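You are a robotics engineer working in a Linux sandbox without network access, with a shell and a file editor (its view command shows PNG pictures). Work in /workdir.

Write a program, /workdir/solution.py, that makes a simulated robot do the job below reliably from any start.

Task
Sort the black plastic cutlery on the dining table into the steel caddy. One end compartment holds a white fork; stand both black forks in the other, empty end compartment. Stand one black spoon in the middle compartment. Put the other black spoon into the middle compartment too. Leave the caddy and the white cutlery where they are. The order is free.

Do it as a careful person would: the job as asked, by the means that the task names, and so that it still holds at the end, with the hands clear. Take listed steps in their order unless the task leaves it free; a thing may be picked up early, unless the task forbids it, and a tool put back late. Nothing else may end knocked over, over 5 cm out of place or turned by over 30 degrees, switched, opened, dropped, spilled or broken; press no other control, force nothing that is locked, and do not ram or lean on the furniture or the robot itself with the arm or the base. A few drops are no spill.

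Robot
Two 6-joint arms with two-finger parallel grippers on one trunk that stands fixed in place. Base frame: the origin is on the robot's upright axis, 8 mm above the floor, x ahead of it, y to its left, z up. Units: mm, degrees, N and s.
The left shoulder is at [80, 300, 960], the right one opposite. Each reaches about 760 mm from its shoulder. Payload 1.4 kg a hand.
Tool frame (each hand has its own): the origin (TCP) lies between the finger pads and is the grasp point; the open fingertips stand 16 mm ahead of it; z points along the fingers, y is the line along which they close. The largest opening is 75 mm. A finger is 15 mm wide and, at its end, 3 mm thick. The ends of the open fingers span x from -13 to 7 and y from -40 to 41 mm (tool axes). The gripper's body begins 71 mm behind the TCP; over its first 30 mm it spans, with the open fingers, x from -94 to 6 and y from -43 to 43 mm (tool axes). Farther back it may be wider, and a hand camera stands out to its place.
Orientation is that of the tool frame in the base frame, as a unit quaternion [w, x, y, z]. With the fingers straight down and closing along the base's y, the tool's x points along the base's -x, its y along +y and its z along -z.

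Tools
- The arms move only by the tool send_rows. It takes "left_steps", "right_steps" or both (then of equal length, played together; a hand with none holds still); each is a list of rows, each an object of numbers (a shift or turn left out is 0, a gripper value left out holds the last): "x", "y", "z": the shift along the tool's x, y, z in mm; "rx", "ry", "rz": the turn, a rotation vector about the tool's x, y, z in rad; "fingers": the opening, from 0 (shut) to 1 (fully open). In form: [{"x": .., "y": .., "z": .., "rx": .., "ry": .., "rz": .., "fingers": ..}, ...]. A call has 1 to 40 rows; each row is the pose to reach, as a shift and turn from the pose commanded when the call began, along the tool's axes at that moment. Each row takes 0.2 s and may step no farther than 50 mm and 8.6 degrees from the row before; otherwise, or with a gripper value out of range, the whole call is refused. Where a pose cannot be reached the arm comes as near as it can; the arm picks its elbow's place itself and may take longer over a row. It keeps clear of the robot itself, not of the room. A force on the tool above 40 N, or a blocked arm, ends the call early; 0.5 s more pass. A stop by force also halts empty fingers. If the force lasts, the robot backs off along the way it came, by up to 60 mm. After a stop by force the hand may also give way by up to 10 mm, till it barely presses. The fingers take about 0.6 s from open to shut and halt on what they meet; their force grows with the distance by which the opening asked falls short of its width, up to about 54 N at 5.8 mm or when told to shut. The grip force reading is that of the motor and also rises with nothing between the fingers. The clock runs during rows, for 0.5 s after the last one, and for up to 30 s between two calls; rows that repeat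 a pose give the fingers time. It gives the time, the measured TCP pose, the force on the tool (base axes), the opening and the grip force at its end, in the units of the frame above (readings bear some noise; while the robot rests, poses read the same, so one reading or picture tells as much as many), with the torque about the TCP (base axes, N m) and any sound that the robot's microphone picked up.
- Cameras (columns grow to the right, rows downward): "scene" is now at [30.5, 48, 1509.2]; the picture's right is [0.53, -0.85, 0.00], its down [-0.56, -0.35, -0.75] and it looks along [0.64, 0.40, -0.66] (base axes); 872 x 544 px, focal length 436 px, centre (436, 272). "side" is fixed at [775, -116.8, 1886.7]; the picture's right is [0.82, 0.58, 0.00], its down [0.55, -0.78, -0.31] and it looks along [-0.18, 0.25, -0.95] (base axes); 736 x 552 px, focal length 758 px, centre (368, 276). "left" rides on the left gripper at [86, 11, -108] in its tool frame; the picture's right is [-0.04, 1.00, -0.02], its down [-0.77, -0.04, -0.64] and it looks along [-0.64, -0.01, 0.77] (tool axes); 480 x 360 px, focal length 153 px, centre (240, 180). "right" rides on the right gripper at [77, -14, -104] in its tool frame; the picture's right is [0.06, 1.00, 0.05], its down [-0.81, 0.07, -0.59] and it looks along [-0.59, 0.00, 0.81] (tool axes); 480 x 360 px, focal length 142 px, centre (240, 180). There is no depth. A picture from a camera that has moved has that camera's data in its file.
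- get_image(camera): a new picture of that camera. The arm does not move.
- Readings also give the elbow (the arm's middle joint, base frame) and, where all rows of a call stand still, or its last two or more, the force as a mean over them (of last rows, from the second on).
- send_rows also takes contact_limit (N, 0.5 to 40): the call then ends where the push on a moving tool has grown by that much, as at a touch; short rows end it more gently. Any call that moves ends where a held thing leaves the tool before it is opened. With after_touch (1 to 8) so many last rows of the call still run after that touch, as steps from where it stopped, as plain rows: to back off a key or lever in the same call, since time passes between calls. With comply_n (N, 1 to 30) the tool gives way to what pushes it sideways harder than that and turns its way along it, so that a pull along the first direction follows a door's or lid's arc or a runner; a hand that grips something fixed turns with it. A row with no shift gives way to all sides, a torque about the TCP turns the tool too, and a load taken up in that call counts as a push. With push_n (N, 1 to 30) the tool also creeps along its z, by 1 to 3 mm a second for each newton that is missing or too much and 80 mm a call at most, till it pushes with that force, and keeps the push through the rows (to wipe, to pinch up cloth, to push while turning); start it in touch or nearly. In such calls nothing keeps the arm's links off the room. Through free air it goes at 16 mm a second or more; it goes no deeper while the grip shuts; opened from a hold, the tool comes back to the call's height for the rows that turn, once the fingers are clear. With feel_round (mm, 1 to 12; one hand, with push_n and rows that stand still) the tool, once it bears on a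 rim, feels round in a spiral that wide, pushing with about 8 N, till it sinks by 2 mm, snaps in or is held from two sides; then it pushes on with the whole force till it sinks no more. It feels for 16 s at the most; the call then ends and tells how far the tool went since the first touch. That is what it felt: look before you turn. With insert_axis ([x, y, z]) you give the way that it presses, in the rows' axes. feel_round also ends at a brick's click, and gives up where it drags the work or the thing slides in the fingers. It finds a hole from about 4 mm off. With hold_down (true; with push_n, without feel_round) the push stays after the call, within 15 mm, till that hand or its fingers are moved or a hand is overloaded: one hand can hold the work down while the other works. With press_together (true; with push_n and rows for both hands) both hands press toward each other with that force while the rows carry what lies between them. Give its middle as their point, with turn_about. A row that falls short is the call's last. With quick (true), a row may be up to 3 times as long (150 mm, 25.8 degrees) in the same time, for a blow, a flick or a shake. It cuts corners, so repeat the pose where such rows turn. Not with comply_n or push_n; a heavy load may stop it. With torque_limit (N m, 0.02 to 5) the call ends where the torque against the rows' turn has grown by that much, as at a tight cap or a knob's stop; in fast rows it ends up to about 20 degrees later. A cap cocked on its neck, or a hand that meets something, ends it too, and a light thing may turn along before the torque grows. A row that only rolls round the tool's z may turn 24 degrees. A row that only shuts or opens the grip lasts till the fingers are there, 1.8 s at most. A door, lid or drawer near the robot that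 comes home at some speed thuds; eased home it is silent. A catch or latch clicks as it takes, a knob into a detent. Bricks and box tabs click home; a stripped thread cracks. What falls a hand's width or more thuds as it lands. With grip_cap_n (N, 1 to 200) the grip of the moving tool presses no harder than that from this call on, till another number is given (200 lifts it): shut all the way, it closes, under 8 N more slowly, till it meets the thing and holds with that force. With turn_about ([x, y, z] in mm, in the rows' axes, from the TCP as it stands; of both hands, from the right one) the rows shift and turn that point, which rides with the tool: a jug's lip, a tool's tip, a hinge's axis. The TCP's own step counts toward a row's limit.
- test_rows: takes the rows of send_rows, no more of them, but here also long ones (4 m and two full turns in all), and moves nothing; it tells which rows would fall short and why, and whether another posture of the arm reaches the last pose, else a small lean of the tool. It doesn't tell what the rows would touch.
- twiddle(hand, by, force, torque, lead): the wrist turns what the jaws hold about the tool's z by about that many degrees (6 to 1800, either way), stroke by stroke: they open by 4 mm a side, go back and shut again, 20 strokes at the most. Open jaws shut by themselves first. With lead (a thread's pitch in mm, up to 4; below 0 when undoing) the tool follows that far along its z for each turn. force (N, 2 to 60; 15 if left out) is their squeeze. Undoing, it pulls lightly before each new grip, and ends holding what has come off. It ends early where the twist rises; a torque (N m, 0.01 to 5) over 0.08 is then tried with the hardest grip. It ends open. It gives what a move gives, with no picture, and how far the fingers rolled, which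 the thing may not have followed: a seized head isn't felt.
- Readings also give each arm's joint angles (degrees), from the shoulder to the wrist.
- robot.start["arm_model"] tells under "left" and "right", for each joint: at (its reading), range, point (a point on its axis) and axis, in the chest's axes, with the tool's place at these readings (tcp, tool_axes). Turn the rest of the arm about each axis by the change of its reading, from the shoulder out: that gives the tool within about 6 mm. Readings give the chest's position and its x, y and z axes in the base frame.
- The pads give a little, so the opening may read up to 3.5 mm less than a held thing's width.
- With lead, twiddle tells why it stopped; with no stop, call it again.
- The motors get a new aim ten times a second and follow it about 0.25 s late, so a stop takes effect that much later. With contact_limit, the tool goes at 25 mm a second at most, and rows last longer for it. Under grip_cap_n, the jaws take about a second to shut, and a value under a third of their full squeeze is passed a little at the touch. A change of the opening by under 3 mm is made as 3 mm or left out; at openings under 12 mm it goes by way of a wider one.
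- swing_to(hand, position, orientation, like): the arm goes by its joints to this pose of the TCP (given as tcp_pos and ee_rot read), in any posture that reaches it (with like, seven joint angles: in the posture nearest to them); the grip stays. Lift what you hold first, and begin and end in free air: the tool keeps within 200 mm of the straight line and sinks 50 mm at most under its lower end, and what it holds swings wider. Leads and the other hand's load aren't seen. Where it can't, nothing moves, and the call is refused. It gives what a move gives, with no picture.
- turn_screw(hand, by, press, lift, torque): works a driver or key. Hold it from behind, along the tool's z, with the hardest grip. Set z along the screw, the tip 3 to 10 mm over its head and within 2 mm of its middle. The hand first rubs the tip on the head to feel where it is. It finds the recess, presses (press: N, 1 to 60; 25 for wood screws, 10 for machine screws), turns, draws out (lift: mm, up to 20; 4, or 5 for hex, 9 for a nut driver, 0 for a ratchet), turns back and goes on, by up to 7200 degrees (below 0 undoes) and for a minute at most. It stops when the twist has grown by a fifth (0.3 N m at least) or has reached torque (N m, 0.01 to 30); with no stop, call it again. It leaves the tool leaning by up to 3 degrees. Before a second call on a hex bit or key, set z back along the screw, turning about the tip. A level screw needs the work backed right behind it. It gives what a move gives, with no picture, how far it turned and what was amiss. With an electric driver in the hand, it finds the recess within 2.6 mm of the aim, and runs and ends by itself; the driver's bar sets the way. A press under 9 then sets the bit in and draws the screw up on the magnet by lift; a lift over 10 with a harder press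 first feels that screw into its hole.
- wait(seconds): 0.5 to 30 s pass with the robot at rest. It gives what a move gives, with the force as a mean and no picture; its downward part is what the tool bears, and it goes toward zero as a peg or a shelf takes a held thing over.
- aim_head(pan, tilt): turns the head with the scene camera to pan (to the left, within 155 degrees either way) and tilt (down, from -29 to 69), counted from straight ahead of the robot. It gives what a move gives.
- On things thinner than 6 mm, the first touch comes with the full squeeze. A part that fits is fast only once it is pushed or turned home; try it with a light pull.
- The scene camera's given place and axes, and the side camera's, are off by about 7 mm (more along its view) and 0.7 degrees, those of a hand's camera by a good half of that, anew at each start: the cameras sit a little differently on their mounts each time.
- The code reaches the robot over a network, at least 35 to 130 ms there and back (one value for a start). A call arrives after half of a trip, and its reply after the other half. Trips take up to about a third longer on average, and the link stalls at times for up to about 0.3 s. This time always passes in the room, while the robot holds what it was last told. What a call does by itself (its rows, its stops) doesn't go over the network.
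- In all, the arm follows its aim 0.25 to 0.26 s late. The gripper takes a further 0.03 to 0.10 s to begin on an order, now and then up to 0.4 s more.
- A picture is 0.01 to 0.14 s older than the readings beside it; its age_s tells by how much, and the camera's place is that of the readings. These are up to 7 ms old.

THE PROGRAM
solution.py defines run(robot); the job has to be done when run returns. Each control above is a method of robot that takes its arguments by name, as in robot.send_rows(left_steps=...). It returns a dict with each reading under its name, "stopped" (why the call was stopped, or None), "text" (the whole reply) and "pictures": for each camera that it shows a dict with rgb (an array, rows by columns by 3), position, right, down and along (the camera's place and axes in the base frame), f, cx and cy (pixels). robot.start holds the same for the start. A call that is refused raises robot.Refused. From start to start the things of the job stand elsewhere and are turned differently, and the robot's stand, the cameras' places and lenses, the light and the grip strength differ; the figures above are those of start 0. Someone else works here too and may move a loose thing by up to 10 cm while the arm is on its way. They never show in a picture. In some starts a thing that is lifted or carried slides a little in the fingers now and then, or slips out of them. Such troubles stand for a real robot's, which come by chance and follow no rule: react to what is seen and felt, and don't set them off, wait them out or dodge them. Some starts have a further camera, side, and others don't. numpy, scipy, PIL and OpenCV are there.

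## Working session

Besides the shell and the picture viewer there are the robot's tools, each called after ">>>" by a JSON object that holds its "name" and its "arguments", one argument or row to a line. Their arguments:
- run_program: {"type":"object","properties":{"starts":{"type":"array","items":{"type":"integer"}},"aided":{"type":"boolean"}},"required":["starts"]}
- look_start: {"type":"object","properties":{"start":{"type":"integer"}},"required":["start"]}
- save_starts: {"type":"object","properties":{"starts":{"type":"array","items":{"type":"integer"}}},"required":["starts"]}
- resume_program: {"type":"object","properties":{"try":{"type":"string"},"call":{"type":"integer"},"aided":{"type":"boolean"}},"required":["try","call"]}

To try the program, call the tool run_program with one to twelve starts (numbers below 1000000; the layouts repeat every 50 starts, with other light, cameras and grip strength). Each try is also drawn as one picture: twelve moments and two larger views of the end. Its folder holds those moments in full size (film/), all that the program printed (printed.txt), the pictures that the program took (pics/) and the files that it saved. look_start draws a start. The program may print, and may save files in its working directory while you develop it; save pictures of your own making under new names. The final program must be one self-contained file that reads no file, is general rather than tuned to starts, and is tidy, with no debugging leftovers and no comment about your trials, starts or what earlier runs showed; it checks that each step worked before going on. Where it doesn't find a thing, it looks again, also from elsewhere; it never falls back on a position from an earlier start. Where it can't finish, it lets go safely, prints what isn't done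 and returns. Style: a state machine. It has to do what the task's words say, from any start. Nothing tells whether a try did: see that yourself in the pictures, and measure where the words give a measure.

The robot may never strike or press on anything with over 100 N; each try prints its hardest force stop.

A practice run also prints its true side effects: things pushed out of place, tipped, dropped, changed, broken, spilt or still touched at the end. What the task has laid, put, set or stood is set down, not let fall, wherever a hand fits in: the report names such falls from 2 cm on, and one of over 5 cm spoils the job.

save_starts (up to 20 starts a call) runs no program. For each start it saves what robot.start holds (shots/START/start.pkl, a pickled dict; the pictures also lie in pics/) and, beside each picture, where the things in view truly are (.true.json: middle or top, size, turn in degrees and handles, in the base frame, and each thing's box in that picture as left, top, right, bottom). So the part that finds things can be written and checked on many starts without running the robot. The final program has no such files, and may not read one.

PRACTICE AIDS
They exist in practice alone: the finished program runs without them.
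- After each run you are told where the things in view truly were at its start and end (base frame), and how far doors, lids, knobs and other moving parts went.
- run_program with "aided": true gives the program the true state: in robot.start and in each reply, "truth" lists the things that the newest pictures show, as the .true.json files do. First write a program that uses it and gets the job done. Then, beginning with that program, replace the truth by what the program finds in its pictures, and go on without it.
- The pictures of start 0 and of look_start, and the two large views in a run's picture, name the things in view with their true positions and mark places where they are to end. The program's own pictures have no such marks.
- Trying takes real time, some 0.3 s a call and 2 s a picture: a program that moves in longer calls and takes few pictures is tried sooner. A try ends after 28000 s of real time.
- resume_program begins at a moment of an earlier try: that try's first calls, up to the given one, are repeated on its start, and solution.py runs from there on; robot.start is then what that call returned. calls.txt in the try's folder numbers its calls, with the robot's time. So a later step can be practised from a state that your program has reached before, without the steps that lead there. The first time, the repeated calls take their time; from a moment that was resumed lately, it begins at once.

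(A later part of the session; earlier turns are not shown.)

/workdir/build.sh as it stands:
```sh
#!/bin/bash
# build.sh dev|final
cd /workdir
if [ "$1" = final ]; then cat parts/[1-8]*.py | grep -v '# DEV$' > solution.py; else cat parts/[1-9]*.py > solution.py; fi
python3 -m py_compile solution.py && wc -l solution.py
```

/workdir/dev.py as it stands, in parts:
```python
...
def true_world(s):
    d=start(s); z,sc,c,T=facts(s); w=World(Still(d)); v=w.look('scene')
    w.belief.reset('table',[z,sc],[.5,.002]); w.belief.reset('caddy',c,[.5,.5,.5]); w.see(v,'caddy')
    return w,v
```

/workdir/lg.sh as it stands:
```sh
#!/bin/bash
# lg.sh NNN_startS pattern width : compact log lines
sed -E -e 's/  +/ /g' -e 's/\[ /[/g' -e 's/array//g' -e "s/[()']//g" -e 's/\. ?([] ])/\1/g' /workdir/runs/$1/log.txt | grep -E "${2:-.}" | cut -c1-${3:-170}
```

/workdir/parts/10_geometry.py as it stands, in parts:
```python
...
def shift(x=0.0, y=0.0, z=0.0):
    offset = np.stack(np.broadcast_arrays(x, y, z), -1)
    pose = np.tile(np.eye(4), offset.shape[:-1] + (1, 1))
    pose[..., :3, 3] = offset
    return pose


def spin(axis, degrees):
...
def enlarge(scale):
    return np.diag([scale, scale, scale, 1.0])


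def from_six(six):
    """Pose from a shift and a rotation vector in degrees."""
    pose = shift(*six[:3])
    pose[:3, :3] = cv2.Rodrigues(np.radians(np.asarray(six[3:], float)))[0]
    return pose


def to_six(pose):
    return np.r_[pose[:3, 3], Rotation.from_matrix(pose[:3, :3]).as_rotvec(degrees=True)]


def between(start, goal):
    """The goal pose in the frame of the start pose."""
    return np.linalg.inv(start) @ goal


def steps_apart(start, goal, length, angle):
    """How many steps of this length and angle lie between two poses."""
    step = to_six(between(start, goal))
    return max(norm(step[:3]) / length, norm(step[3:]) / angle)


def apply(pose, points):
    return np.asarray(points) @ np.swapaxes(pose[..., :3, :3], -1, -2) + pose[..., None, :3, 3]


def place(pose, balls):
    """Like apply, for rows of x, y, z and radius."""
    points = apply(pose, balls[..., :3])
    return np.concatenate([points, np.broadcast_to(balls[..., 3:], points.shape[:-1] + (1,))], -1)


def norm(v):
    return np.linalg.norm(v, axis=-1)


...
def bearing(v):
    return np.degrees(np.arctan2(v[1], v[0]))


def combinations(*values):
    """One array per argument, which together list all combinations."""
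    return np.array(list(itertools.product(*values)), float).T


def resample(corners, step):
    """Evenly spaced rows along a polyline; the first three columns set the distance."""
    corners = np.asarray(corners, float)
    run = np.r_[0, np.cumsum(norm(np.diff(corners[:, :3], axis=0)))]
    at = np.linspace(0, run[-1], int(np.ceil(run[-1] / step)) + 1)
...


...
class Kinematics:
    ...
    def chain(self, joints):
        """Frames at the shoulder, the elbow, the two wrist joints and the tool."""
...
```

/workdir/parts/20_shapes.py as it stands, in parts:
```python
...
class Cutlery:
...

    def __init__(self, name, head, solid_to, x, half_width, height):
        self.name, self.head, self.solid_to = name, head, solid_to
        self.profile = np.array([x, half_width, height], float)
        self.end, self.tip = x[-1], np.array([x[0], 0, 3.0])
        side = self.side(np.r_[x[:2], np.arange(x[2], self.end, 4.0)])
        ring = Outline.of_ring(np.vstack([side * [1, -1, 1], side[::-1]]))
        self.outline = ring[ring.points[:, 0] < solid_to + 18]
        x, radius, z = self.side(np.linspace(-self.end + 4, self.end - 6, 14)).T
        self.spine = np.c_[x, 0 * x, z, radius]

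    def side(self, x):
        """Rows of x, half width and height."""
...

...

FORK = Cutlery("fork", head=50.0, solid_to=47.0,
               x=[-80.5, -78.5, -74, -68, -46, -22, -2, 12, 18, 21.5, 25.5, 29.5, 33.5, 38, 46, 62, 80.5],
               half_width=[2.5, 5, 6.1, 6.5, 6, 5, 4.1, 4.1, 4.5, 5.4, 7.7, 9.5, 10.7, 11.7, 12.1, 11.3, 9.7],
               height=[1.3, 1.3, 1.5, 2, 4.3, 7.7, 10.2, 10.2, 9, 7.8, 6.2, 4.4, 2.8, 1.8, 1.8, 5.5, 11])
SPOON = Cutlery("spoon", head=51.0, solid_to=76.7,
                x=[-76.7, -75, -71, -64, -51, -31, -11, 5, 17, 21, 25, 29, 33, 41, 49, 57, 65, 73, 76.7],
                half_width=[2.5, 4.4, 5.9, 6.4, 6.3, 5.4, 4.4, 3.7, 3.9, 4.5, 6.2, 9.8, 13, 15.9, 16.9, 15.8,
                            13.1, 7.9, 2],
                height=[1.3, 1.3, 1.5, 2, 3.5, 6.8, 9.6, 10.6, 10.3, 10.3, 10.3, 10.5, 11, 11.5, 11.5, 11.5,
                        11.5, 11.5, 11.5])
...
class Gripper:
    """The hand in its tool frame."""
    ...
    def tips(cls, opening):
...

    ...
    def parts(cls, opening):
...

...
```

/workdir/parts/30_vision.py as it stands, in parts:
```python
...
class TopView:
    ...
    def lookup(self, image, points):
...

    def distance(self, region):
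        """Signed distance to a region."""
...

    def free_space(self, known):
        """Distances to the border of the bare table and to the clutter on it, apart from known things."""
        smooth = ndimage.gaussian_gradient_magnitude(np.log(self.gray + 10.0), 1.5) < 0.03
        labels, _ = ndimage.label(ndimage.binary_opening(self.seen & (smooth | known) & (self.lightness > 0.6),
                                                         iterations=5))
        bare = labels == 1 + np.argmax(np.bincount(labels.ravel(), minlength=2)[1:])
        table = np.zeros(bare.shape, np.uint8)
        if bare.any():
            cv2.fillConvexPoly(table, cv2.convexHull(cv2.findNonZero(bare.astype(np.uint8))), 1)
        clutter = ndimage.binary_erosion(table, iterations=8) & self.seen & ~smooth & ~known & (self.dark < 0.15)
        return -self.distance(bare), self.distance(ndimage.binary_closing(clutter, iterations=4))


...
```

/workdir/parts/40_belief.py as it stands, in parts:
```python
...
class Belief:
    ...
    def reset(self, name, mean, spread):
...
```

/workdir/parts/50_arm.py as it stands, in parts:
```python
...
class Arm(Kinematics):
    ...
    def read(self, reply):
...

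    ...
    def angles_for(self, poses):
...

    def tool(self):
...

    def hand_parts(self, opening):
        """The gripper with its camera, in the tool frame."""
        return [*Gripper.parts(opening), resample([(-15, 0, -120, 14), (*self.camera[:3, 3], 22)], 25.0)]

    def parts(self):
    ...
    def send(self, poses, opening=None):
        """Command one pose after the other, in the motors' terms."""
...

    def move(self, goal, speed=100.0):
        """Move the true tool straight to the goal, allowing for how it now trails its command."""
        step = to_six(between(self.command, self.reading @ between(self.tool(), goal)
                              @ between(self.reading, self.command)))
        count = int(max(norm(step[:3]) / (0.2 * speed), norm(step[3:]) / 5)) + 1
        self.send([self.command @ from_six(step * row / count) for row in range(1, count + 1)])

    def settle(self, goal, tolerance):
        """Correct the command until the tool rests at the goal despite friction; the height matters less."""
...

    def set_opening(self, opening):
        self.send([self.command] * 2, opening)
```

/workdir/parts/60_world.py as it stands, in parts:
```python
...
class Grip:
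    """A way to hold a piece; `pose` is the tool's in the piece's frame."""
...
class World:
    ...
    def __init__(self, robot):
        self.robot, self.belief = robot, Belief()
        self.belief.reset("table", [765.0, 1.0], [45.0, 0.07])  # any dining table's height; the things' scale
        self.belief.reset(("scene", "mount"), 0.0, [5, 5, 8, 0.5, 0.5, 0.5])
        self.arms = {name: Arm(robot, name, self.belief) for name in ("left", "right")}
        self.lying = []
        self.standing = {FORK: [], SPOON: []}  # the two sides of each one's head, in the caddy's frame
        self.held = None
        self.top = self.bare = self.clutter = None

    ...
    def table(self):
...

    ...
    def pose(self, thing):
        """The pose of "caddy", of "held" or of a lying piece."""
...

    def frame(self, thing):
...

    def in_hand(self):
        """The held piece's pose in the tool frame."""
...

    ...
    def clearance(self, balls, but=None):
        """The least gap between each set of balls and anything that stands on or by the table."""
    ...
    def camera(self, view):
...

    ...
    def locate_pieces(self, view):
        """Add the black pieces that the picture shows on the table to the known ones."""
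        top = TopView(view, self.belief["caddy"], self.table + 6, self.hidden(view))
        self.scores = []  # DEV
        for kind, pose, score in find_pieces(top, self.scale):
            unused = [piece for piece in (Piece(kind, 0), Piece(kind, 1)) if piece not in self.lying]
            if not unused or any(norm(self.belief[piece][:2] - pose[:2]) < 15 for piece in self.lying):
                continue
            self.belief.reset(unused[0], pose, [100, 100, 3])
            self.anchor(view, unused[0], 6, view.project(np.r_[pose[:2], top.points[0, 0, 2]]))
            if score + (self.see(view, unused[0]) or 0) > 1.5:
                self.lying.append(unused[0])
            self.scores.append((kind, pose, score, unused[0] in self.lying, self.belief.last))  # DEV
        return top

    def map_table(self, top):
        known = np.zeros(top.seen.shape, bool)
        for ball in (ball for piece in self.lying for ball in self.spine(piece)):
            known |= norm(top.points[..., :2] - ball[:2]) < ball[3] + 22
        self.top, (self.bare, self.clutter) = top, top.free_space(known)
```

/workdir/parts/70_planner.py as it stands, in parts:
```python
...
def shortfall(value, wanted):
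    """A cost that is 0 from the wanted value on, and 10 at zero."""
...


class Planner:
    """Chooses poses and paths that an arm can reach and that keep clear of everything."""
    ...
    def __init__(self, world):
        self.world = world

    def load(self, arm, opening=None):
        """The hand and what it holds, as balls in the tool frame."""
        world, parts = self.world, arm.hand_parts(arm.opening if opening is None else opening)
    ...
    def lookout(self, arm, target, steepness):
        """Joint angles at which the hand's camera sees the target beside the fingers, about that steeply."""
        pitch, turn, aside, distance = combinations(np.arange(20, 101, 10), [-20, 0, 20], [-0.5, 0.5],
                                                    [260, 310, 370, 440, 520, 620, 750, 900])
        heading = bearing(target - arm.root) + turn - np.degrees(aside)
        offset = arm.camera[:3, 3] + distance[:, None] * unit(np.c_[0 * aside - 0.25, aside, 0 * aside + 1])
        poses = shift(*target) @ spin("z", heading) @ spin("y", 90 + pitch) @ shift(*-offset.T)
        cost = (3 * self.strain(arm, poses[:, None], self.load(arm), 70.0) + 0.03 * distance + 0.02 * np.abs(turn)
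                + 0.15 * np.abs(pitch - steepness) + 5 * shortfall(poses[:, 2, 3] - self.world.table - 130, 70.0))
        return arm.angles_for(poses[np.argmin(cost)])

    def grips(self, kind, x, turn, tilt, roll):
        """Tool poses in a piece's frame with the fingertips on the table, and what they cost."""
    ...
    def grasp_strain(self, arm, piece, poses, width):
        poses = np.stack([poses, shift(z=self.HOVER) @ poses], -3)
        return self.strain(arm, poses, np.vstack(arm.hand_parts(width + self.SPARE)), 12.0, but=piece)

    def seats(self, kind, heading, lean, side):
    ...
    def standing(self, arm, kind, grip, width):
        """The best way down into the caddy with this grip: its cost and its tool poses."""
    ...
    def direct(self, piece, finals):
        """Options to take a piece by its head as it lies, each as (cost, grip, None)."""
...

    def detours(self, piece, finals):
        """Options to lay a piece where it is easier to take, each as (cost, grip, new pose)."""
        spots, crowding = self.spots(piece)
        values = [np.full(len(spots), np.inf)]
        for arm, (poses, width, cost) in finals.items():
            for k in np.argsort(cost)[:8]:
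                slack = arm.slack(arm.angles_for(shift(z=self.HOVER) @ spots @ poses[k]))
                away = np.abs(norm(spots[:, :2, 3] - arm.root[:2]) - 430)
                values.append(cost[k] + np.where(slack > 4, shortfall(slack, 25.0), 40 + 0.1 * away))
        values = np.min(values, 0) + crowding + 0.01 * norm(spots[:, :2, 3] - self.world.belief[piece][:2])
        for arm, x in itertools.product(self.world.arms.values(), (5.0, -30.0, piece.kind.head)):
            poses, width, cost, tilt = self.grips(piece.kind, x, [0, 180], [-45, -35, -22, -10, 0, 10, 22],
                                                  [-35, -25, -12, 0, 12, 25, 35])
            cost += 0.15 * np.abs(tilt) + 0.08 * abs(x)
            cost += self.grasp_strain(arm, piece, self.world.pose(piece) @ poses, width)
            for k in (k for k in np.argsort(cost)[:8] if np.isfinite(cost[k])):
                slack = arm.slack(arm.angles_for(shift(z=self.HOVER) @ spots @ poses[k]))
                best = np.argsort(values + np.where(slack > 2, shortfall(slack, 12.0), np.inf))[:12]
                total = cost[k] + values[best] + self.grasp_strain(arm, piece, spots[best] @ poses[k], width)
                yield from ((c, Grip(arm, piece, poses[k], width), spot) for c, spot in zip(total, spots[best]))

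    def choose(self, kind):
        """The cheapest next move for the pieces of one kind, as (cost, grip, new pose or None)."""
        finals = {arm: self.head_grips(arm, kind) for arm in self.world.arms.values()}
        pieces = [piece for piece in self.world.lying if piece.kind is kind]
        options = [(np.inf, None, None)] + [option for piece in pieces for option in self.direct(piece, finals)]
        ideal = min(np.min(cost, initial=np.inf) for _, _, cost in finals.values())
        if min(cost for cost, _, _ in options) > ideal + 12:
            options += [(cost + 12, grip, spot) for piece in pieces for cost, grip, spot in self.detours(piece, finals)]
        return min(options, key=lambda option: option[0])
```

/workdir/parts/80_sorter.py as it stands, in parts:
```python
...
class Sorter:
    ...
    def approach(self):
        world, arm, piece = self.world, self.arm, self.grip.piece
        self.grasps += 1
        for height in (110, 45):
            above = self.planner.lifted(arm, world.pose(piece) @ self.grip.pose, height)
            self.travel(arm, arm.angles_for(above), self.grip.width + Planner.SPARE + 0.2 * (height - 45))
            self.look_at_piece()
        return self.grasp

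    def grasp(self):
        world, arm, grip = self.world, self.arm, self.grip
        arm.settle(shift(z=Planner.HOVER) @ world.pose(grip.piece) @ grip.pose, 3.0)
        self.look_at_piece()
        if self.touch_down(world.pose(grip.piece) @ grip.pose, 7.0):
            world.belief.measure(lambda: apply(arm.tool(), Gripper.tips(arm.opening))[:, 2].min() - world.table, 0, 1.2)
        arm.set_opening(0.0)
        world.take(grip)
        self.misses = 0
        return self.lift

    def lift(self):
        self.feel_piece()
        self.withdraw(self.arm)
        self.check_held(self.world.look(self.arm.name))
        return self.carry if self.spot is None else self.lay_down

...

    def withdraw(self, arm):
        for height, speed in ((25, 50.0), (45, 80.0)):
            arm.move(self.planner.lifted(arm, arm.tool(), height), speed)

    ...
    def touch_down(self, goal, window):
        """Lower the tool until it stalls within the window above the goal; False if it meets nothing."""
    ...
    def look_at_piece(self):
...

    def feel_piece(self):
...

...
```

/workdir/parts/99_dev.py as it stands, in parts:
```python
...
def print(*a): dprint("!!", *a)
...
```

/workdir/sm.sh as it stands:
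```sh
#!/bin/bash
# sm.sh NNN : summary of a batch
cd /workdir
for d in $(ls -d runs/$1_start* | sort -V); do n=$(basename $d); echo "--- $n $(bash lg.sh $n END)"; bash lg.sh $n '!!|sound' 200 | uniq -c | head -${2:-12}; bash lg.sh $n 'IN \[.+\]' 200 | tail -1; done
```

```bash
cd /workdir && python3 - <<'E'
import re
def sub(f,a,b):
    s=open(f).read(); assert s.count(a)==1,(f,a,s.count(a)); open(f,'w').write(s.replace(a,b))
A='parts/50_arm.py'; W='parts/60_world.py'; P='parts/70_planner.py'; S='parts/80_sorter.py'; H='parts/20_shapes.py'
sub(A,'''        return [*Gripper.parts(opening), resample([(-15, 0, -120, 14), (*self.camera[:3, 3], 22)], 25.0)]
''','''        x, y, z = self.camera[:3, 3]
        bracket = resample([(-15, 0, -120, 14), (x, y, z, 22)], 25.0)
        return [*Gripper.parts(opening), np.vstack([bracket, (x, y - 9, z, 22), (x, y + 9, z, 22)])]
''')
sub(A,'''    def set_opening(self''','''    def ease(self):
        """Stop pressing on what is under the tool."""
        count = int(steps_apart(self.command, self.reading, 20, 5)) + 1
        step = to_six(between(self.command, shift(z=6) @ self.reading))
        self.send([self.command @ from_six(step * row / count) for row in range(1, count + 1)])

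    def set_opening(self''')
# tidy: one straight-line helper
sub(A,'''    def move(self, goal, speed=100.0):
        """Move the true tool straight to the goal, allowing for how it now trails its command."""
        step = to_six(between(self.command, self.reading @ between(self.tool(), goal)
                              @ between(self.reading, self.command)))
        count = int(max(norm(step[:3]) / (0.2 * speed), norm(step[3:]) / 5)) + 1
        self.send([self.command @ from_six(step * row / count) for row in range(1, count + 1)])
''','''    def glide(self, command, speed):
        step = to_six(between(self.command, command))
        count = int(max(norm(step[:3]) / (0.2 * speed), norm(step[3:]) / 5)) + 1
        self.send([self.command @ from_six(step * row / count) for row in range(1, count + 1)])

    def move(self, goal, speed=100.0):
        """Move the true tool straight to the goal, allowing for how it now trails its command."""
        self.glide(self.reading @ between(self.tool(), goal) @ between(self.reading, self.command), speed)
''')
sub(A,'''        count = int(steps_apart(self.command, self.reading, 20, 5)) + 1
        step = to_six(between(self.command, shift(z=6) @ self.reading))
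        self.send([self.command @ from_six(step * row / count) for row in range(1, count + 1)])
''','''        self.glide(shift(z=6) @ self.reading, 100.0)
''')
sub(H,'''    def __init__(self, name, head, solid_to, x, half_width, height):
        self.name, self.head, self.solid_to = name, head, solid_to
''','''    def __init__(self, name, head, hollow, solid_to, x, half_width, height):
        self.name, self.head, self.hollow, self.solid_to = name, head, hollow, solid_to
''')
sub(H,'head=50.0, solid_to','head=50.0, hollow=42.0, solid_to')
sub(H,'head=51.0, solid_to','head=51.0, hollow=50.0, solid_to')
sub(P,'''        self.world = world

''','''        self.world = world
        self.failed = []  # grips that have come to nothing since the last success

''')
sub(P,'''        poses = np.stack([poses, shift(z=self.HOVER) @ poses], -3)
        return self.strain(arm, poses, np.vstack(arm.hand_parts(width + self.SPARE)), 12.0, but=piece)
''','''        """The cost of going down to each of these tool poses, where only the fingertips may near the table."""
        hand = np.vstack(arm.hand_parts(width + self.SPARE))
        upper = place(poses, hand[hand[:, 2] < -30])
        return (self.strain(arm, np.stack([poses, shift(z=self.HOVER) @ poses], -3), hand, 12.0, but=piece)
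                + 5 * shortfall((upper[..., 2] - upper[..., 3]).min(-1) - self.world.table, 14.0))
''')
sub(P,'''            poses, width, cost, tilt = self.grips(piece.kind, x, [0, 180], [-45, -35, -22, -10, 0, 10, 22],
                                                  [-35, -25, -12, 0, 12, 25, 35])''','''            poses, width, cost, tilt = self.grips(piece.kind, x, [0, 180], [-45, -35, -22, -10, 0, 10, 20, 28],
                                                  [-25, -18, -10, 0, 10, 18, 25])''')
sub(P,'''    def choose(self, kind):''','''    def drags(self, piece):
        """Options to draw a far piece nearer with the shut fingers in its head, each as (cost, grip, new pose)."""
        world, lies = self.world, self.world.pose(piece)
        arm = min(world.arms.values(), key=lambda arm: norm(lies[:3, 3] - arm.root))
        turn, tilt, roll = combinations(np.arange(0, 360, 15), [-40, -20, 0, 15, 28], np.arange(-56, 57, 8))
        poses = (shift(piece.kind.hollow * world.scale) @ spin("z", turn) @ spin("x", roll) @ spin("y", 180 + tilt)
                 @ shift(*-Gripper.tips(0.0).mean(0)))
        poses[:, 2, 3] += 2 - apply(poses, Gripper.tips(0.0))[..., 2].min(1)
        strain = self.grasp_strain(arm, piece, lies @ poses, 0.0) + 30 * (1 + poses[:, 2, 2])
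        grip = Grip(arm, piece, poses[np.argmin(strain)], 0.0)
        aside, length = combinations(np.arange(-60, 61, 15), [50, 90, 130, 170])
        ways = length[:, None] * spin("z", bearing(arm.root - lies[:3, 3]) + aside)[:, :2, 0]
        paths = shift(*np.multiply.outer(ways.T, [0.25, 0.5, 0.75, 1.0])) @ lies
        spines = place(paths, piece.kind.spine * world.scale)
        cost = (strain.min() + self.grasp_strain(arm, piece, paths @ grip.pose, 0.0).max(1)
                + shortfall(world.clearance(spines, but=piece), 20.0).mean(1)
                + shortfall(world.top.lookup(world.inland, spines[:, -1]).min(1), 50.0) ** 2
                + 0.1 * np.abs(norm(paths[:, -1, :2, 3] - arm.root[:2]) - 540))
        if norm(lies[:2, 3] - arm.root[:2]) > 600:
            yield from ((c, grip, path[-1]) for c, path in zip(cost, paths))

    def distrust(self, grip):
        return 15.0 * sum(other.arm is grip.arm and other.piece.kind is grip.piece.kind
                          and steps_apart(other.pose, grip.pose, 20, 20) < 1 for other in self.failed)

    def choose(self, kind):''')
sub(P,'''        options = [(np.inf, None, None)] + [option for piece in pieces for option in self.direct(piece, finals)]
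        ideal = min(np.min(cost, initial=np.inf) for _, _, cost in finals.values())
        if min(cost for cost, _, _ in options) > ideal + 12:
            options += [(cost + 12, grip, spot) for piece in pieces for cost, grip, spot in self.detours(piece, finals)]
        return min(options, key=lambda option: option[0])
''','''        ideal = min(np.min(cost, initial=np.inf) for _, _, cost in finals.values())
        best = np.inf, None, None
        for least, toll, options in ((0, 0, (self.direct(piece, finals) for piece in pieces)),
                                     (ideal + 12, 12, (self.detours(piece, finals) for piece in pieces)),
                                     (ideal + 20, ideal + 20, (self.drags(piece) for piece in pieces))):
            for cost, grip, spot in itertools.chain(*options) if best[0] > least else ():
                if cost + toll + self.distrust(grip) < best[0]:
                    best = cost + toll + self.distrust(grip), grip, spot
        return best
''')
sub(P,'''        return arm.angles_for(poses[np.argmin(cost)])
''','''        if self.world.held:  # stay over the table
            cost += shortfall(self.world.top.lookup(self.world.inland, (poses @ self.world.in_hand())[:, :3, 3]), 120.0)
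        return arm.angles_for(poses[np.argmin(cost)])
''')
V='parts/30_vision.py'
sub(V,'''"""Distances to the border of the bare table and to the clutter on it, apart from known things."""''','''"""Distances to the table's edge, to the border of its bare part and to clutter other than known things."""''')
sub(V,'''        return -self.distance(bare), self.distance(ndimage.binary_closing(clutter, iterations=4))
''','''        clutter = ndimage.binary_closing(clutter, iterations=4)
        return -self.distance(table > 0), -self.distance(bare), self.distance(clutter)
''')
sub(W,'self.top = self.bare = self.clutter = None','self.top = self.inland = self.bare = self.clutter = None')
sub(W,'self.top, (self.bare, self.clutter) =','self.top, (self.inland, self.bare, self.clutter) =')
sub(W,'''            if not unused or any(norm(self.belief[piece][:2] - pose[:2]) < 15 for piece in self.lying):
''','''            known = any(norm(self.belief[piece][:2] - pose[:2]) < 15 for piece in self.lying)
            if not unused or known or min(norm(arm.root[:2] - pose[:2]) for arm in self.arms.values()) > 880:
''')
sub(S,'''            self.look_at_piece()
        return self.grasp

    def grasp(self):
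        world, arm, grip = self.world, self.arm, self.grip
        arm.settle(shift(z=Planner.HOVER) @ world.pose(grip.piece) @ grip.pose, 3.0)
        self.look_at_piece()
''','''            self.look_at_piece()
        arm.settle(shift(z=Planner.HOVER) @ world.pose(piece) @ self.grip.pose, 3.0)
        self.look_at_piece()
        self.planner.failed.append(self.grip)  # until it has worked
        return self.grasp if self.grip.width else self.drag

    def drag(self):
        arm, lies = self.arm, self.world.pose(self.grip.piece)
        arm.set_opening(0.0)
        self.touch_down(lies @ self.grip.pose, 12.0)
        arm.move(shift(*(self.spot - lies)[:2, 3], -8) @ arm.tool(), speed=40.0)
        return self.retire

    def grasp(self):
        world, arm, grip = self.world, self.arm, self.grip
''')
sub(S,'''        self.feel_piece()
        self.withdraw(self.arm)
''','''        self.feel_piece()
        self.planner.failed.clear()
        self.withdraw(self.arm)
''')
sub(S,'''    def withdraw(self, arm):
''','''    def withdraw(self, arm):
        arm.ease()
''')
E
cat > tmp/t_plan.py <<'E'
exec(open('dev.py').read())
for s in ([int(a) for a in sys.argv[1:]] or range(30)):
    w,v=true_world(s); top=w.locate_pieces(v); w.map_table(top); P=Planner(w); o=[]; t0=time.time()
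    for kind in (SPOON,FORK):
        for _ in range(6):
            if not any(p.kind is kind for p in w.lying): break
            c,g,spot=P.choose(kind)
            if g is None or not np.isfinite(c): o.append('NONE'); break
            if spot is None:
                c2,path=P.standing(g.arm,kind,g.pose,g.width); w.lying.remove(g.piece)
                head = kind.side(kind.head + 8) * [[1, 0.8, 0.7], [1, -0.8, 0.7]]
                w.standing[kind].append(apply(between(w.frame("caddy"), path[-1]@np.linalg.inv(g.pose)@enlarge(w.scale)), head)[:, :2])
                o.append(f'{kind.name[0]}{g.arm.name[0].upper()}:{c:.0f}({c2:.0f})')
            else:
                r0=norm(w.belief[g.piece][:2]-g.arm.root[:2])
                w.belief.reset(g.piece,[*spot[:2,3],bearing(spot[:,0])],[1,1,1]); o.append(f'[{"" if g.width else "DRAG "}{kind.name[0]}{g.arm.name[0].upper()}:{c:.0f} r{r0:.0f}>{norm(spot[:2,3]-g.arm.root[:2]):.0f} x{(g.pose@Gripper.PAD)[0,3]:.0f} t{np.degrees(np.arcsin(g.pose[2,0])):.0f} r{np.degrees(np.arcsin(g.pose[2,1])):.0f}]')
    print(s,*o,f'{time.time()-t0:.0f}s',flush=True)
E
python3 tmp/t_plan.py 0 3 13 16 20 23 24 26
```

```text
0 [DRAG sL:42 r708>600 x54 t-0 r-32] [sL:31 r600>497 x5 t-35 r0] sL:9(9) [fL:20 r587>497 x5 t-0 r-18] fL:2(2) [DRAG fR:32 r673>565 x36 t11 r-40] [fR:24 r565>565 x5 t-35 r0] fL:2(1) 8s
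3 sR:7(5) [DRAG sR:38 r714>551 x51 t11 r40] sR:11(5) fR:1(1) fR:3(0) 4s
13 [fR:41 r448>578 x49 t-35 r0] fR:3(1) 2s
16 sR:14(3) [sR:16 r452>445 x5 t-0 r0] sR:4(4) [fR:15 r441>427 x-33 t-0 r0] fR:0(0) [fR:14 r417>385 x5 t-0 r0] fR:1(1) 8s
20 sL:7(7) [DRAG sL:39 r669>582 x58 t-0 r24] [sL:39 r582>565 x5 t-34 r-10] sL:13(10) [fL:20 r505>509 x5 t-10 r0] fL:4(4) [DRAG fL:24 r661>537 x50 t-0 r24] [fL:17 r537>522 x5 t-22 r0] fL:1(1) 7s
23 sL:4(4) [sL:17 r449>385 x5 t-0 r0] sL:4(4) fL:1(0) fR:4(1) 8s
24 0s
26 [sR:31 r588>517 x5 t-9 r-25] sR:6(5) [DRAG sR:41 r656>580 x46 t-13 r-48] [sR:30 r580>528 x5 t-21 r18] sR:5(5) fR:3(3) 6s
```

```bash
cd /workdir && bash build.sh dev
```

```text
1450 solution.py
```

>>> {"name": "run_program", "arguments": {
  "starts": [3,24,20,26,16,1],
  "aided": true
}}

```text
start 3: the program ran to its end; ended at 590 s after 380 calls; force stops 0; side effects: none; picture: runs/014_start3/film.png
truly, at the start (base frame, mm): plastic fork middle [444.0, -492.0, 825.0], turned 89.0 degrees; left caddy compartment top [675.0, -446.0, 829.0], turned -52.0 degrees; plastic fork middle [476.0, -331.0, 825.0], turned -48.0 degrees; plastic spoon middle [772.0, -264.0, 825.0], turned 101.0 degrees; middle caddy compartment top [713.0, -495.0, 829.0], turned -52.0 degrees; plastic spoon middle [551.0, -250.0, 825.0], turned -82.0 degrees; plastic fork middle [474.0, -701.0, 825.0], turned 49.0 degrees; plastic fork middle [505.0, -694.0, 823.0], turned 52.0 degrees; plastic fork middle [521.0, -701.0, 831.0], turned 24.0 degrees; plastic spoon middle [503.0, -735.0, 831.0], turned 25.0 degrees; plastic fork middle [534.0, -709.0, 825.0], turned 46.0 degrees; plastic fork middle [514.0, -782.0, 825.0], turned 57.0 degrees; plastic fork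 middle [531.0, -803.0, 828.0], turned 34.0 degrees; plastic spoon middle [556.0, -734.0, 830.0], turned 70.0 degrees; plastic fork middle [554.0, -801.0, 833.0], turned 7.0 degrees; plastic fork middle [545.0, -823.0, 827.0], turned 58.0 degrees
truly, at the end (base frame, mm): plastic fork middle [660.0, -473.0, 915.0], turned -90.0 degrees; left caddy compartment top [675.0, -446.0, 829.0], turned -52.0 degrees; plastic fork middle [677.0, -415.0, 913.0], turned 126.0 degrees; plastic spoon middle [719.0, -465.0, 909.0], turned 123.0 degrees; middle caddy compartment top [713.0, -495.0, 829.0], turned -52.0 degrees; plastic spoon middle [699.0, -502.0, 903.0], turned 170.0 degrees

start 24: the program ran to its end; ended at 374 s after 260 calls; force stops 0; side effects: none; picture: runs/014_start24/film.png
truly, at the start (base frame, mm): plastic fork middle [523.0, 293.0, 813.0], turned 76.0 degrees; left caddy compartment top [507.0, 604.0, 817.0], turned 56.0 degrees; plastic fork middle [453.0, 396.0, 813.0], turned -136.0 degrees; plastic spoon middle [234.0, 679.0, 813.0], turned -9.0 degrees; middle caddy compartment top [540.0, 654.0, 817.0], turned 56.0 degrees; plastic spoon middle [308.0, 491.0, 813.0], turned 115.0 degrees; plastic fork middle [742.0, 411.0, 813.0], turned 138.0 degrees; plastic fork middle [735.0, 443.0, 811.0], turned 141.0 degrees; cutlery caddy middle [540.0, 654.0, 871.0], turned 56.0 degrees; plastic fork middle [743.0, 459.0, 819.0], turned 112.0 degrees; plastic fork middle [751.0, 471.0, 813.0], turned 134.0 degrees; plastic spoon middle [776.0, 439.0, 818.0], turned 114.0 degrees; plastic spoon middle [777.0, 492.0, 818.0], turned 159.0 degrees; plastic spoon middle [752.0, 535.0, 813.0], turned 148.0 degrees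; plastic fork middle [556.0, 716.0, 897.0], turned 150.0 degrees
truly, at the end (base frame, mm): plastic fork middle [510.0, 576.0, 898.0], turned -120.0 degrees; left caddy compartment top [507.0, 604.0, 817.0], turned 56.0 degrees; plastic fork middle [493.0, 625.0, 892.0], turned 59.0 degrees; plastic spoon middle [546.0, 628.0, 893.0], turned -90.0 degrees; middle caddy compartment top [540.0, 654.0, 817.0], turned 56.0 degrees; plastic spoon middle [529.0, 671.0, 890.0], turned 63.0 degrees

start 20: the program ran to its end; ended at 406 s after 285 calls; force stops 0; side effects: none; picture: runs/014_start20/film.png
truly, at the start (base frame, mm): plastic fork middle [664.0, 27.0, 811.0], turned -173.0 degrees; left caddy compartment top [744.0, 145.0, 815.0], turned -14.0 degrees; plastic fork middle [530.0, 109.0, 811.0], turned -178.0 degrees; plastic spoon middle [732.0, 320.0, 811.0], turned 168.0 degrees; middle caddy compartment top [805.0, 130.0, 815.0], turned -14.0 degrees; plastic spoon middle [483.0, 275.0, 811.0], turned -83.0 degrees; plastic fork middle [794.0, -183.0, 811.0], turned 94.0 degrees; cutlery caddy middle [805.0, 130.0, 871.0], turned -14.0 degrees; plastic fork middle [811.0, -156.0, 809.0], turned 97.0 degrees
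truly, at the end (base frame, mm): plastic fork middle [717.0, 130.0, 900.0], turned 180.0 degrees; left caddy compartment top [744.0, 145.0, 815.0], turned -14.0 degrees; plastic fork middle [725.0, 169.0, 901.0], turned 162.0 degrees; plastic spoon middle [790.0, 111.0, 890.0], turned 173.0 degrees; middle caddy compartment top [805.0, 130.0, 815.0], turned -14.0 degrees; plastic spoon middle [800.0, 151.0, 890.0], turned 152.0 degrees

start 26: the program ran to its end; ended at 347 s after 234 calls; force stops 0; side effects: none; picture: runs/014_start26/film.png
truly, at the start (base frame, mm): plastic fork middle [627.0, -353.0, 803.0], turned -129.0 degrees; left caddy compartment top [721.0, -190.0, 807.0], turned -22.0 degrees; plastic fork middle [512.0, -242.0, 803.0], turned -94.0 degrees; plastic spoon middle [676.0, -68.0, 803.0], turned 1.0 degrees; middle caddy compartment top [777.0, -212.0, 807.0], turned -22.0 degrees; plastic spoon middle [538.0, 44.0, 803.0], turned 84.0 degrees; cutlery caddy middle [777.0, -212.0, 861.0], turned -22.0 degrees; plastic fork middle [739.0, -489.0, 803.0], turned 89.0 degrees; plastic fork middle [758.0, -464.0, 801.0], turned 91.0 degrees; plastic fork middle [774.0, -460.0, 809.0], turned 63.0 degrees; plastic fork middle [789.0, -457.0, 803.0], turned 85.0 degrees; plastic spoon middle [781.0, -496.0, 809.0], turned 64.0 degrees; slotted basket middle [791.0, 506.0, 857.0], turned 10.0 degrees; plastic spoon middle [821.0, -463.0, 808.0], turned 110.0 degrees; plastic fork middle [836.0, -212.0, 888.0], turned 80.0 degrees
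truly, at the end (base frame, mm): plastic fork middle [712.0, -163.0, 887.0], turned 147.0 degrees; left caddy compartment top [721.0, -190.0, 807.0], turned -22.0 degrees; plastic fork middle [735.0, -223.0, 890.0], turned -53.0 degrees; plastic spoon middle [776.0, -189.0, 879.0], turned 151.0 degrees; middle caddy compartment top [777.0, -212.0, 807.0], turned -22.0 degrees; plastic spoon middle [794.0, -239.0, 887.0], turned -45.0 degrees

start 16: the program ran to its end; ended at 472 s after 328 calls; force stops 0; side effects: none; picture: runs/014_start16/film.png
truly, at the start (base frame, mm): plastic fork middle [361.0, -591.0, 802.0], turned 130.0 degrees; left caddy compartment top [569.0, -552.0, 806.0], turned -51.0 degrees; plastic fork middle [461.0, -483.0, 802.0], turned -1.0 degrees; plastic spoon middle [675.0, -363.0, 802.0], turned 105.0 degrees; middle caddy compartment top [609.0, -601.0, 806.0], turned -51.0 degrees; plastic spoon middle [514.0, -301.0, 802.0], turned -137.0 degrees; plastic fork middle [352.0, -756.0, 802.0], turned 41.0 degrees; plastic fork middle [384.0, -753.0, 800.0], turned 44.0 degrees; plastic fork middle [398.0, -762.0, 808.0], turned 16.0 degrees; plastic spoon middle [376.0, -792.0, 808.0], turned 17.0 degrees; plastic fork middle [409.0, -771.0, 802.0], turned 38.0 degrees; plastic fork middle [380.0, -838.0, 802.0], turned 49.0 degrees; plastic spoon middle [427.0, -798.0, 807.0], turned 62.0 degrees; plastic fork middle [394.0, -861.0, 806.0], turned 26.0 degrees; plastic spoon middle [471.0, -778.0, 802.0], turned 52.0 degrees; plastic fork middle [415.0, -861.0, 810.0], turned 0.0 degrees
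truly, at the end (base frame, mm): plastic fork middle [541.0, -564.0, 886.0], turned 145.0 degrees; left caddy compartment top [569.0, -552.0, 806.0], turned -51.0 degrees; plastic fork middle [571.0, -534.0, 883.0], turned 141.0 degrees; plastic spoon middle [597.0, -599.0, 878.0], turned 169.0 degrees; middle caddy compartment top [609.0, -601.0, 806.0], turned -51.0 degrees; plastic spoon middle [605.0, -636.0, 889.0], turned -75.0 degrees

start 1: the program ran to its end; ended at 342 s after 235 calls; force stops 0; side effects: none; picture: runs/014_start1/film.png
truly, at the start (base frame, mm): plastic fork middle [459.0, 394.0, 807.0], turned 31.0 degrees; left caddy compartment top [491.0, 632.0, 810.0], turned 70.0 degrees; plastic fork middle [445.0, 495.0, 807.0], turned 61.0 degrees; plastic spoon middle [292.0, 722.0, 807.0], turned 26.0 degrees; middle caddy compartment top [512.0, 688.0, 810.0], turned 70.0 degrees; plastic spoon middle [294.0, 543.0, 807.0], turned 37.0 degrees; cutlery caddy middle [512.0, 688.0, 864.0], turned 70.0 degrees; plastic fork middle [512.0, 753.0, 891.0], turned 164.0 degrees; small flowered vase middle [166.0, 1020.0, 838.0], turned 41.0 degrees
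truly, at the end (base frame, mm): plastic fork middle [521.0, 644.0, 892.0], turned 30.0 degrees; left caddy compartment top [491.0, 632.0, 810.0], turned 70.0 degrees; plastic fork middle [460.0, 624.0, 891.0], turned -154.0 degrees; plastic spoon middle [495.0, 707.0, 884.0], turned 66.0 degrees; middle caddy compartment top [512.0, 688.0, 810.0], turned 70.0 degrees; plastic spoon middle [513.0, 688.0, 875.0], turned 13.0 degrees
```

```bash
cd /workdir && bash sm.sh 014 && bash lg.sh 014_start3 'cost .* (left|right)|IN|!!' 200
```

```text
--- 014_start1 END cpu 55 grasps 6 setbacks 0
 IN [f, [-37., -24., 92], 75, 164.0, f, [-77., 26., 91], 102, 165.0, s, [13., 22., 84], 65, 149.0, s, [1., -2., 75], 51, 131.0]
--- 014_start3 END cpu 94 grasps 13 setbacks 2
      1 !! grasp: something is in the way of the fingers
      1 !! lift: the fingers have no hold of the fork
 IN [f, [-55., -35., 96], 84, 174.0, f, [-91., 14., 94], 99, 172.0, s, [-26., 17., 90], 100, 164.0, s, [-8., -22., 84], 113, 159.0]
--- 014_start16 END cpu 77 grasps 9 setbacks 2
      1 !! lift: the fingers have no hold of the spoon
      1 !! lower: the fork does not go down
 IN [f, [-69., -28., 93], 111, 169.0, f, [-73., 15., 90], 115, 165.0, s, [-6., -6., 85], 113, 161.0, s, [27., -23., 96], 76, 167.0]
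--- 014_start20 END cpu 64 grasps 8 setbacks 0
 IN [f, [-87., -18., 95], 101, 174.0, f, [-89., 21., 96], 98, 175.0, s, [-12., -19., 85], 113, 159.0, s, [-12., 22., 85], 113, 161.0]
--- 014_start24 END cpu 68 grasps 8 setbacks 2
      1 !! approach: the spoon is not where it was
      1 !! lift: stopped in row 1 left hand: the held thing left the tool; the commanded pose is now the measured one
 IN [f, [-87., -3., 91], 103, 166.0, f, [-56., 39., 85], 60, 151.0, s, [-24., -4., 86], 103, 161.0, s, [2., 34., 83], 61, 147.0]
--- 014_start26 END cpu 60 grasps 6 setbacks 0
 IN [f, [-73., 9., 92], 106, 165.0, f, [-30., -39., 95], 78, 169.0, s, [-4., 7., 84], 113, 154.0, s, [30., -34., 92], 78, 161.0]
 IN []
 cost 6.9 right spoon [553.9 -248.9 -83] pad [54.9 0 8.2] z [-7 0 -99.8] x -1 spot None q [-6.4 65.2 40.7 75 -3.9 76.6] cpu 0.9
 cost 9.8 right spoon [557 -250.4 -82.8] pad [54.8 0 9.8] z [-17.4 6.9 -98.2] x -1 spot None q [-8.2 64.8 42.7 74.3 -10.4 74] cpu 0.9
!! grasp: something is in the way of the fingers
 IN []
 cost 24.1 right spoon [558.1 -246.1 -82.7] pad [5.4 0 9.1] z [0 17.4 -98.5] x -1 spot [592.5, -235.1], -105 q [0.4 50.3 67.9 55 -1.7 82.5] cpu 1.7
 IN []
 cost 7.1 right spoon [590.4 -235 -106] pad [54.1 0 8.4] z [-17.4 0 -98.5] x -1 spot None q [-6.7 61.4 48.3 71.9 -10.6 98.7] cpu 0.9
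 IN [s, [-5., -24., 81], 113, 159.0]
 cost 38.7 right spoon [778.7 -259.6 101.9] pad [54.2 6.5 9.6] z [19.2 -71.8 -66.9] x -1 spot [612.3, -224.9], 102 q [7.1 73.6 39.7 23.2 -14.9 -103.9] cpu 0.7
 IN [s, [-4., -23., 80], 113, 159.0]
 cost 39.0 right spoon [747.9 -257.9 66.6] pad [50.7 6.3 9.6] z [52.5 -52.5 -66.9] x -1 spot [595.7, -182], 67 q [8.3 74 39.1 22.5 -10.3 -99.5] cpu 0.7
 IN [s, [-3., -23., 80], 113, 159.0]
 cost 53.2 right spoon [734.8 -250 66.9] pad [51.3 6.5 10.4] z [40.8 -53.5 -74] x -1 spot [607.1, -225.7], 67 q [10.9 72.9 38.9 28.7 -2.7 -110.3] cpu 0.6
 IN [s, [-4., -22., 81], 113, 159.0]
 cost 67.4 right spoon [731.9 -251.3 67.3] pad [51.3 6.5 10.4] z [40.8 -53.5 -74] x -1 spot [604.2, -226.8], 67 q [11 71.1 42.2 27.1 -2.7 -110.5] cpu 0.7
 IN [s, [-4., -21., 81], 113, 159.0]
 cost 33.4 right spoon [708.5 -246.1 64.4] pad [5.3 0 10.7] z [34.2 -39.7 -85.2] x 1 spot [352.5, -519.7], 75 q [0 69.9 39.5 42.7 -8.1 112.5] cpu 0.9
 IN [s, [-4., -21., 82], 113, 159.0]
 cost 5.4 right spoon [343.6 -518 80.9] pad [53.7 0 8.5] z [-34.2 0 -94] x -1 spot None q [-11.8 22.7 118.3 40.8 19.8 -94.3] cpu 0.4
 IN [s, [-25., 18., 89], 100, 164.0, s, [-8., -20., 83], 113, 159.0]
 cost 3.3 right fork [449.4 -490.5 88] pad [52.9 0 8.5] z [-34.2 0 -94] x -1 spot None q [-4.9 37.3 95.1 49.2 20.1 -94.5] cpu 1.3
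 IN [f, [-56., -34., 96], 84, 174.0, s, [-26., 18., 90], 100, 164.0, s, [-9., -21., 84], 113, 159.0]
 cost 11.0 right fork [482 -332.6 -47.2] pad [52.9 0 9.3] z [-7 7 -99.5] x -1 spot None q [-13 63.1 43.2 77.9 -5.2 32.7] cpu 0.7
!! lift: the fingers have no hold of the fork
 IN [f, [-55., -34., 96], 84, 174.0, s, [-25., 17., 90], 100, 164.0, s, [-8., -21., 84], 113, 159.0]
 cost 15.3 right fork [487 -323.2 -41.4] pad [5.3 0 8] z [0 0 -100] x -1 spot [484.8, -368], -120 q [-6 50.9 65.1 67 0.3 34.1] cpu 1.1
 IN [f, [-55., -35., 96], 84, 174.0, s, [-26., 17., 90], 100, 164.0, s, [-8., -21., 84], 113, 159.0]
 cost 2.4 right fork [483.3 -368.8 -119.9] pad [52.9 0 8.5] z [-25.9 0 -96.6] x -1 spot None q [-27.2 37.8 92.6 52.3 -14.6 91.6] cpu 0.7
 IN [f, [-55., -35., 96], 84, 174.0, f, [-91., 14., 94], 99, 172.0, s, [-26., 17., 90], 100, 164.0, s, [-8., -22., 84], 113, 159.0]
```

```bash
cd /workdir && bash lg.sh 014_start3 . 150 | awk '/== drag/{n++; f=1} /== survey/{f=0} f && n<=2' | head -40; echo; bash lg.sh 014_start3 . 170 | grep -B16 "in the way"; echo;  bash lg.sh 014_start3 . 170 | grep -B13 "no hold"
```

```text
== drag t=166.8
 104 r n2 tool [754.8 -211.1 32.3] lag [-1.9 2.2 6.9] 0.2 w 0.0 
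 105 r n1 tool [755.1 -210.8 27.7] lag [-2.2 0.9 5.9] 0.2 w 0.0 
 106 r n1 tool [757.8 -209.9 30.3] lag [0.5 0.4 11.8] 0.7 w 0.0 
 107 r n1 tool [755.3 -209.6 21.7] lag [0.6 0.4 6.8] 0.7 w 0.0 
 108 r n1 tool [755.3 -210.8 20.6] lag [0.6 -1 9.2] 0.6 w 0.0 
 109 r n1 tool [756 -209.5 20.8] lag [1.5 -1.1 12.8] 0.9 w 0.0 
 110 r n1 tool [757.5 -208.2 20.3] lag [3.8 0.2 15.7] 1.5 w 0.0 
 111 r n22 tool [597.7 -180 8.7] lag [11.1 -2.3 8.4] 2.4 w 0.0 
== retire t=178.7
 112 r n1 tool [597.6 -180.9 9.1] lag [-0.1 -0.9 -5.5] 0.4 w 0.0 
 113 r n3 tool [593.3 -180.7 28.5] lag [-5.2 -1.2 -10.8] 0.9 w 0.0 
 114 r n3 tool [596.5 -180.6 73.7] lag [-3.3 -2.1 -10.3] 0.9 w 0.0 
 115 r n24 tool [326.9 -290.9 713.6] lag [2.9 1.9 -1.4] 0.7 w 0.0 
== drag t=202.4
 123 r n2 tool [756.4 -210.6 34.2] lag [-0 1.3 5.9] 0.5 w 0.0 
 124 r n1 tool [756.9 -210.2 32.7] lag [1.7 0.6 7.8] 0.8 w 0.0 
 125 r n1 tool [755.3 -210.6 27.9] lag [1.8 -0.6 6.5] 0.3 w 0.0 
 126 r n1 tool [754.2 -210.6 17.9] lag [0.6 -1.6 -0.1] 0.4 w 0.0 
 127 r n1 tool [754.7 -208.9 20.3] lag [0.2 -1.2 6] 0.3 w 0.0 
 128 r n1 tool [756.3 -210.1 19.9] lag [1.4 -1.9 9] 0.8 w 0.0 
 129 r n1 tool [756.5 -209.1 18.4] lag [2.7 -1.5 10.9] 1.2 w 0.0 
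 130 r n21 tool [609 -139.7 7.3] lag [7.8 -3.8 5.3] 1.6 w 0.0 
== retire t=214.3
 131 r n1 tool [609.5 -140.7 7.4] lag [0.4 -1 -5.9] 0.3 w 0.0 
 132 r n3 tool [606.6 -140.8 27.2] lag [-3.2 -1.8 -10.9] 0.9 w 0.0 
 133 r n3 tool [608.4 -139.9 72.4] lag [-2.6 -2.2 -10.5] 0.9 w 0.0 
 134 r n25 tool [328.3 -290.1 713.7] lag [4.2 1 -0.7] 0.4 w 0.0 

 9 right fingers: ok n50 0.96 sur 0 [-4 0.1 12.5 -0.2 -0.1 0.1]
 9 right spoon0: ok n78 0.97 sur 6 [559.8 -247.2 -82.4] z 814.4 s 1.080 ERR [8.8 2.8 -4.1] -0.4 0.0
 10 r n3 tool [565.6 -302.4 66] lag [-0.7 -1 3.6] 0.4 w 53.9 
 11 right fingers: ok n50 0.98 sur 0 [-4.4 -0.1 12.8 -0.3 0.1 0.1]
 11 right spoon0: ok n70 1.00 sur 1 [559.4 -247.2 -82.1] z 815.4 s 1.078 ERR [8.4 2.8 -3.1] -0.1 0.0
 12 r n2 tool [565.5 -299.8 36.3] lag [-0.2 -0.1 4.6] 0.6 w 53.9 
 13 right fingers: ok n50 1.00 sur 0 [-4.4 -0.1 12.9 -0.3 0.1 0.1]
 13 right spoon0: ok n66 0.91 sur 9 [555.7 -245.6 -81.7] z 818.3 s 1.074 ERR [4.7 4.4 -0.3] 0.3 0.0
== grasp t=33.2
 14 r n1 tool [562.7 -299.7 30.5] lag [-0.3 -0.4 3.1] 0.5 w 53.9 
 15 r n1 tool [564.7 -301 27.6] lag [1.6 -2 3.5] 0.7 w 53.9 
 16 r n1 tool [564.9 -301 27.4] lag [3.8 -3.7 6.6] 1.4 w 53.9 
 17 r n1 tool [564.3 -300.7 27] lag [5.5 -5.1 9.5] 2.0 w 53.9 
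 18 r n1 tool [564.5 -300.7 27] lag [7.3 -6.4 12.8] 2.7 w 53.9 
 19 r n1 tool [564.6 -300.7 27] lag [9.3 -7.9 16.1] 3.3 w 53.9 
 20 r n1 tool [564.5 -300.7 26.7] lag [11.3 -9.2 19.1] 3.9 w 53.9 
!! grasp: something is in the way of the fingers

 289 right fingers: ok n50 0.98 sur 0 [-4.2 -0.3 13.2 -0.4 0 0.1]
 289 right fork0: ok n59 0.97 sur 2 [483 -330.7 -48.2] z 818.9 s 1.059 ERR [7 0.3 0.2] -0.2 0.0
 290 r n2 tool [516.7 -369.7 36.9] lag [1.1 1 4] 0.8 w 42.8 
 291 right fingers: ok n50 1.00 sur 0 [-4.2 -0.3 13.2 -0.4 0 0.1]
 291 right fork0: ok n58 0.91 sur 2 [481.8 -329.2 -48.2] z 819.1 s 1.059 ERR [5.8 1.8 0.4] -0.2 0.0
== grasp t=467.9
 292 r n1 tool [517.1 -369.9 33.8] lag [2.7 -0.9 4.2] 1.0 w 42.8 
 293 r n1 tool [512.1 -368.3 24.5] lag [-0.7 -1.2 -1.4] 0.3 w 42.8 
 294 r n1 tool [516.8 -367.7 23.1] lag [0.5 -0.9 0.7] 0.1 w 42.8 
 295 r n1 tool [517 -368.3 22.2] lag [1.9 -1.2 3.2] 0.2 w 42.8 
 296 r n1 tool [517.1 -368.8 21.9] lag [3.5 -2.1 6.3] 1.0 w 42.8 
 297 r n2 tool [516 -369.5 21] lag [2.1 -2.8 7.4] 0.9 w 0.0 
== lift t=473.8
!! lift: the fingers have no hold of the fork
```

```bash
cd /workdir && for s in 20 26; do bash lg.sh 014_start$s 'cost .* (left|right)|== drag' 150 | grep -B1 -A1 drag; done; bash lg.sh 014_start16 . 170 | grep -B18 "does not go down"
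```

```text
 cost 33.1 left spoon [730.7 319.7 168.2] pad [57.1 3 10.5] z [-40.7 0 -91.4] x 0 spot [600.7, 315.9], 168 q [0.2 64.9 46.1 46.1 4.6 102.5] cpu 0.8
== drag t=84.2
 cost 34.7 left spoon [722.4 305.7 151.6] pad [5.4 0 13.6] z [-57.4 -34.6 -74.2] x 1 spot [570.1, 361.2], 120 q [-2.3 70.5 39.4 28.6 -3.5 36.9] cpu 0.
== carry t=428.8
 297 r n14 tool [514.4 -454.1 210.5] lag [-0.3 1.4 -7.5] 1.4 w 25.5 tip [-203.6 -24.8 81.5] 
 298 right caddy: ok n92 0.82 sur 1 [605.6 -600.2 309] z 793.2 s 1.076 ERR [-3.4 0.8 -3.2] -0.0 0.0
 298 right held: ok n58 0.95 sur 0 [-2.1 0.1 0.2 0.7 0.1 -1] ERR [-3 0.5 -1.4] -0.3 -0.5
 299 r n9 tool [558.6 -513.2 321.2] lag [-3.1 -2.5 4.7] 0.3 w 25.5 tip [-64.1 16.3 184.9] 
 cost 2.5 seat [-12 3.2] head 10 q [-15.4 13 92 -1.2 25.5 0.9] [-15.5 25.5 116.1 -37.8 25.4 0.9]
== aim t=435.6
 300 scene caddy: out of sight
 301 right held: ok n53 0.89 sur 0 [-1.9 0.1 0.5 0.4 1.2 -1.3] ERR [-0.9 2.8 -3] -9.0 -1.5
 300 scene held: out of sight
 302 r n5 tool [597 -540.6 317.8] lag [-2 -2.3 2.3] 0.3 w 25.5 tip [-50.2 24.1 177.6] 
 303 r n2 tool [598.2 -543.1 298.8] lag [2 -3.8 17] 3.3 w 25.5 tip [-43.3 25.9 158.6] 
 304 r n1 tool [597.2 -540.5 298.4] lag [5 -3.9 24.1] 5.0 w 25.5 tip [-49 26.3 158.2] 
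 305 r n1 tool [596.8 -540.7 298.6] lag [7.4 -4 31.4] 6.7 w 25.5 tip [-49 25.7 158.3] 
 306 r n1 tool [597 -539.9 297.5] lag [10.2 -3.5 37.5] 7.8 w 25.5 tip [-50.8 25.7 157.3] 
 307 r n1 tool [596.8 -541 297.4] lag [12.5 -3.9 43.6] 8.9 w 25.5 tip [-50 24.8 157.2] 
 cost 1.8 seat [12.1 4] head -6 q [-15.2 40 39.4 42.2 37.6 15.8] [-15.3 37.1 83.5 1.1 37.6 15.8]
== lower t=442.3
!! lower: the fork does not go down
```

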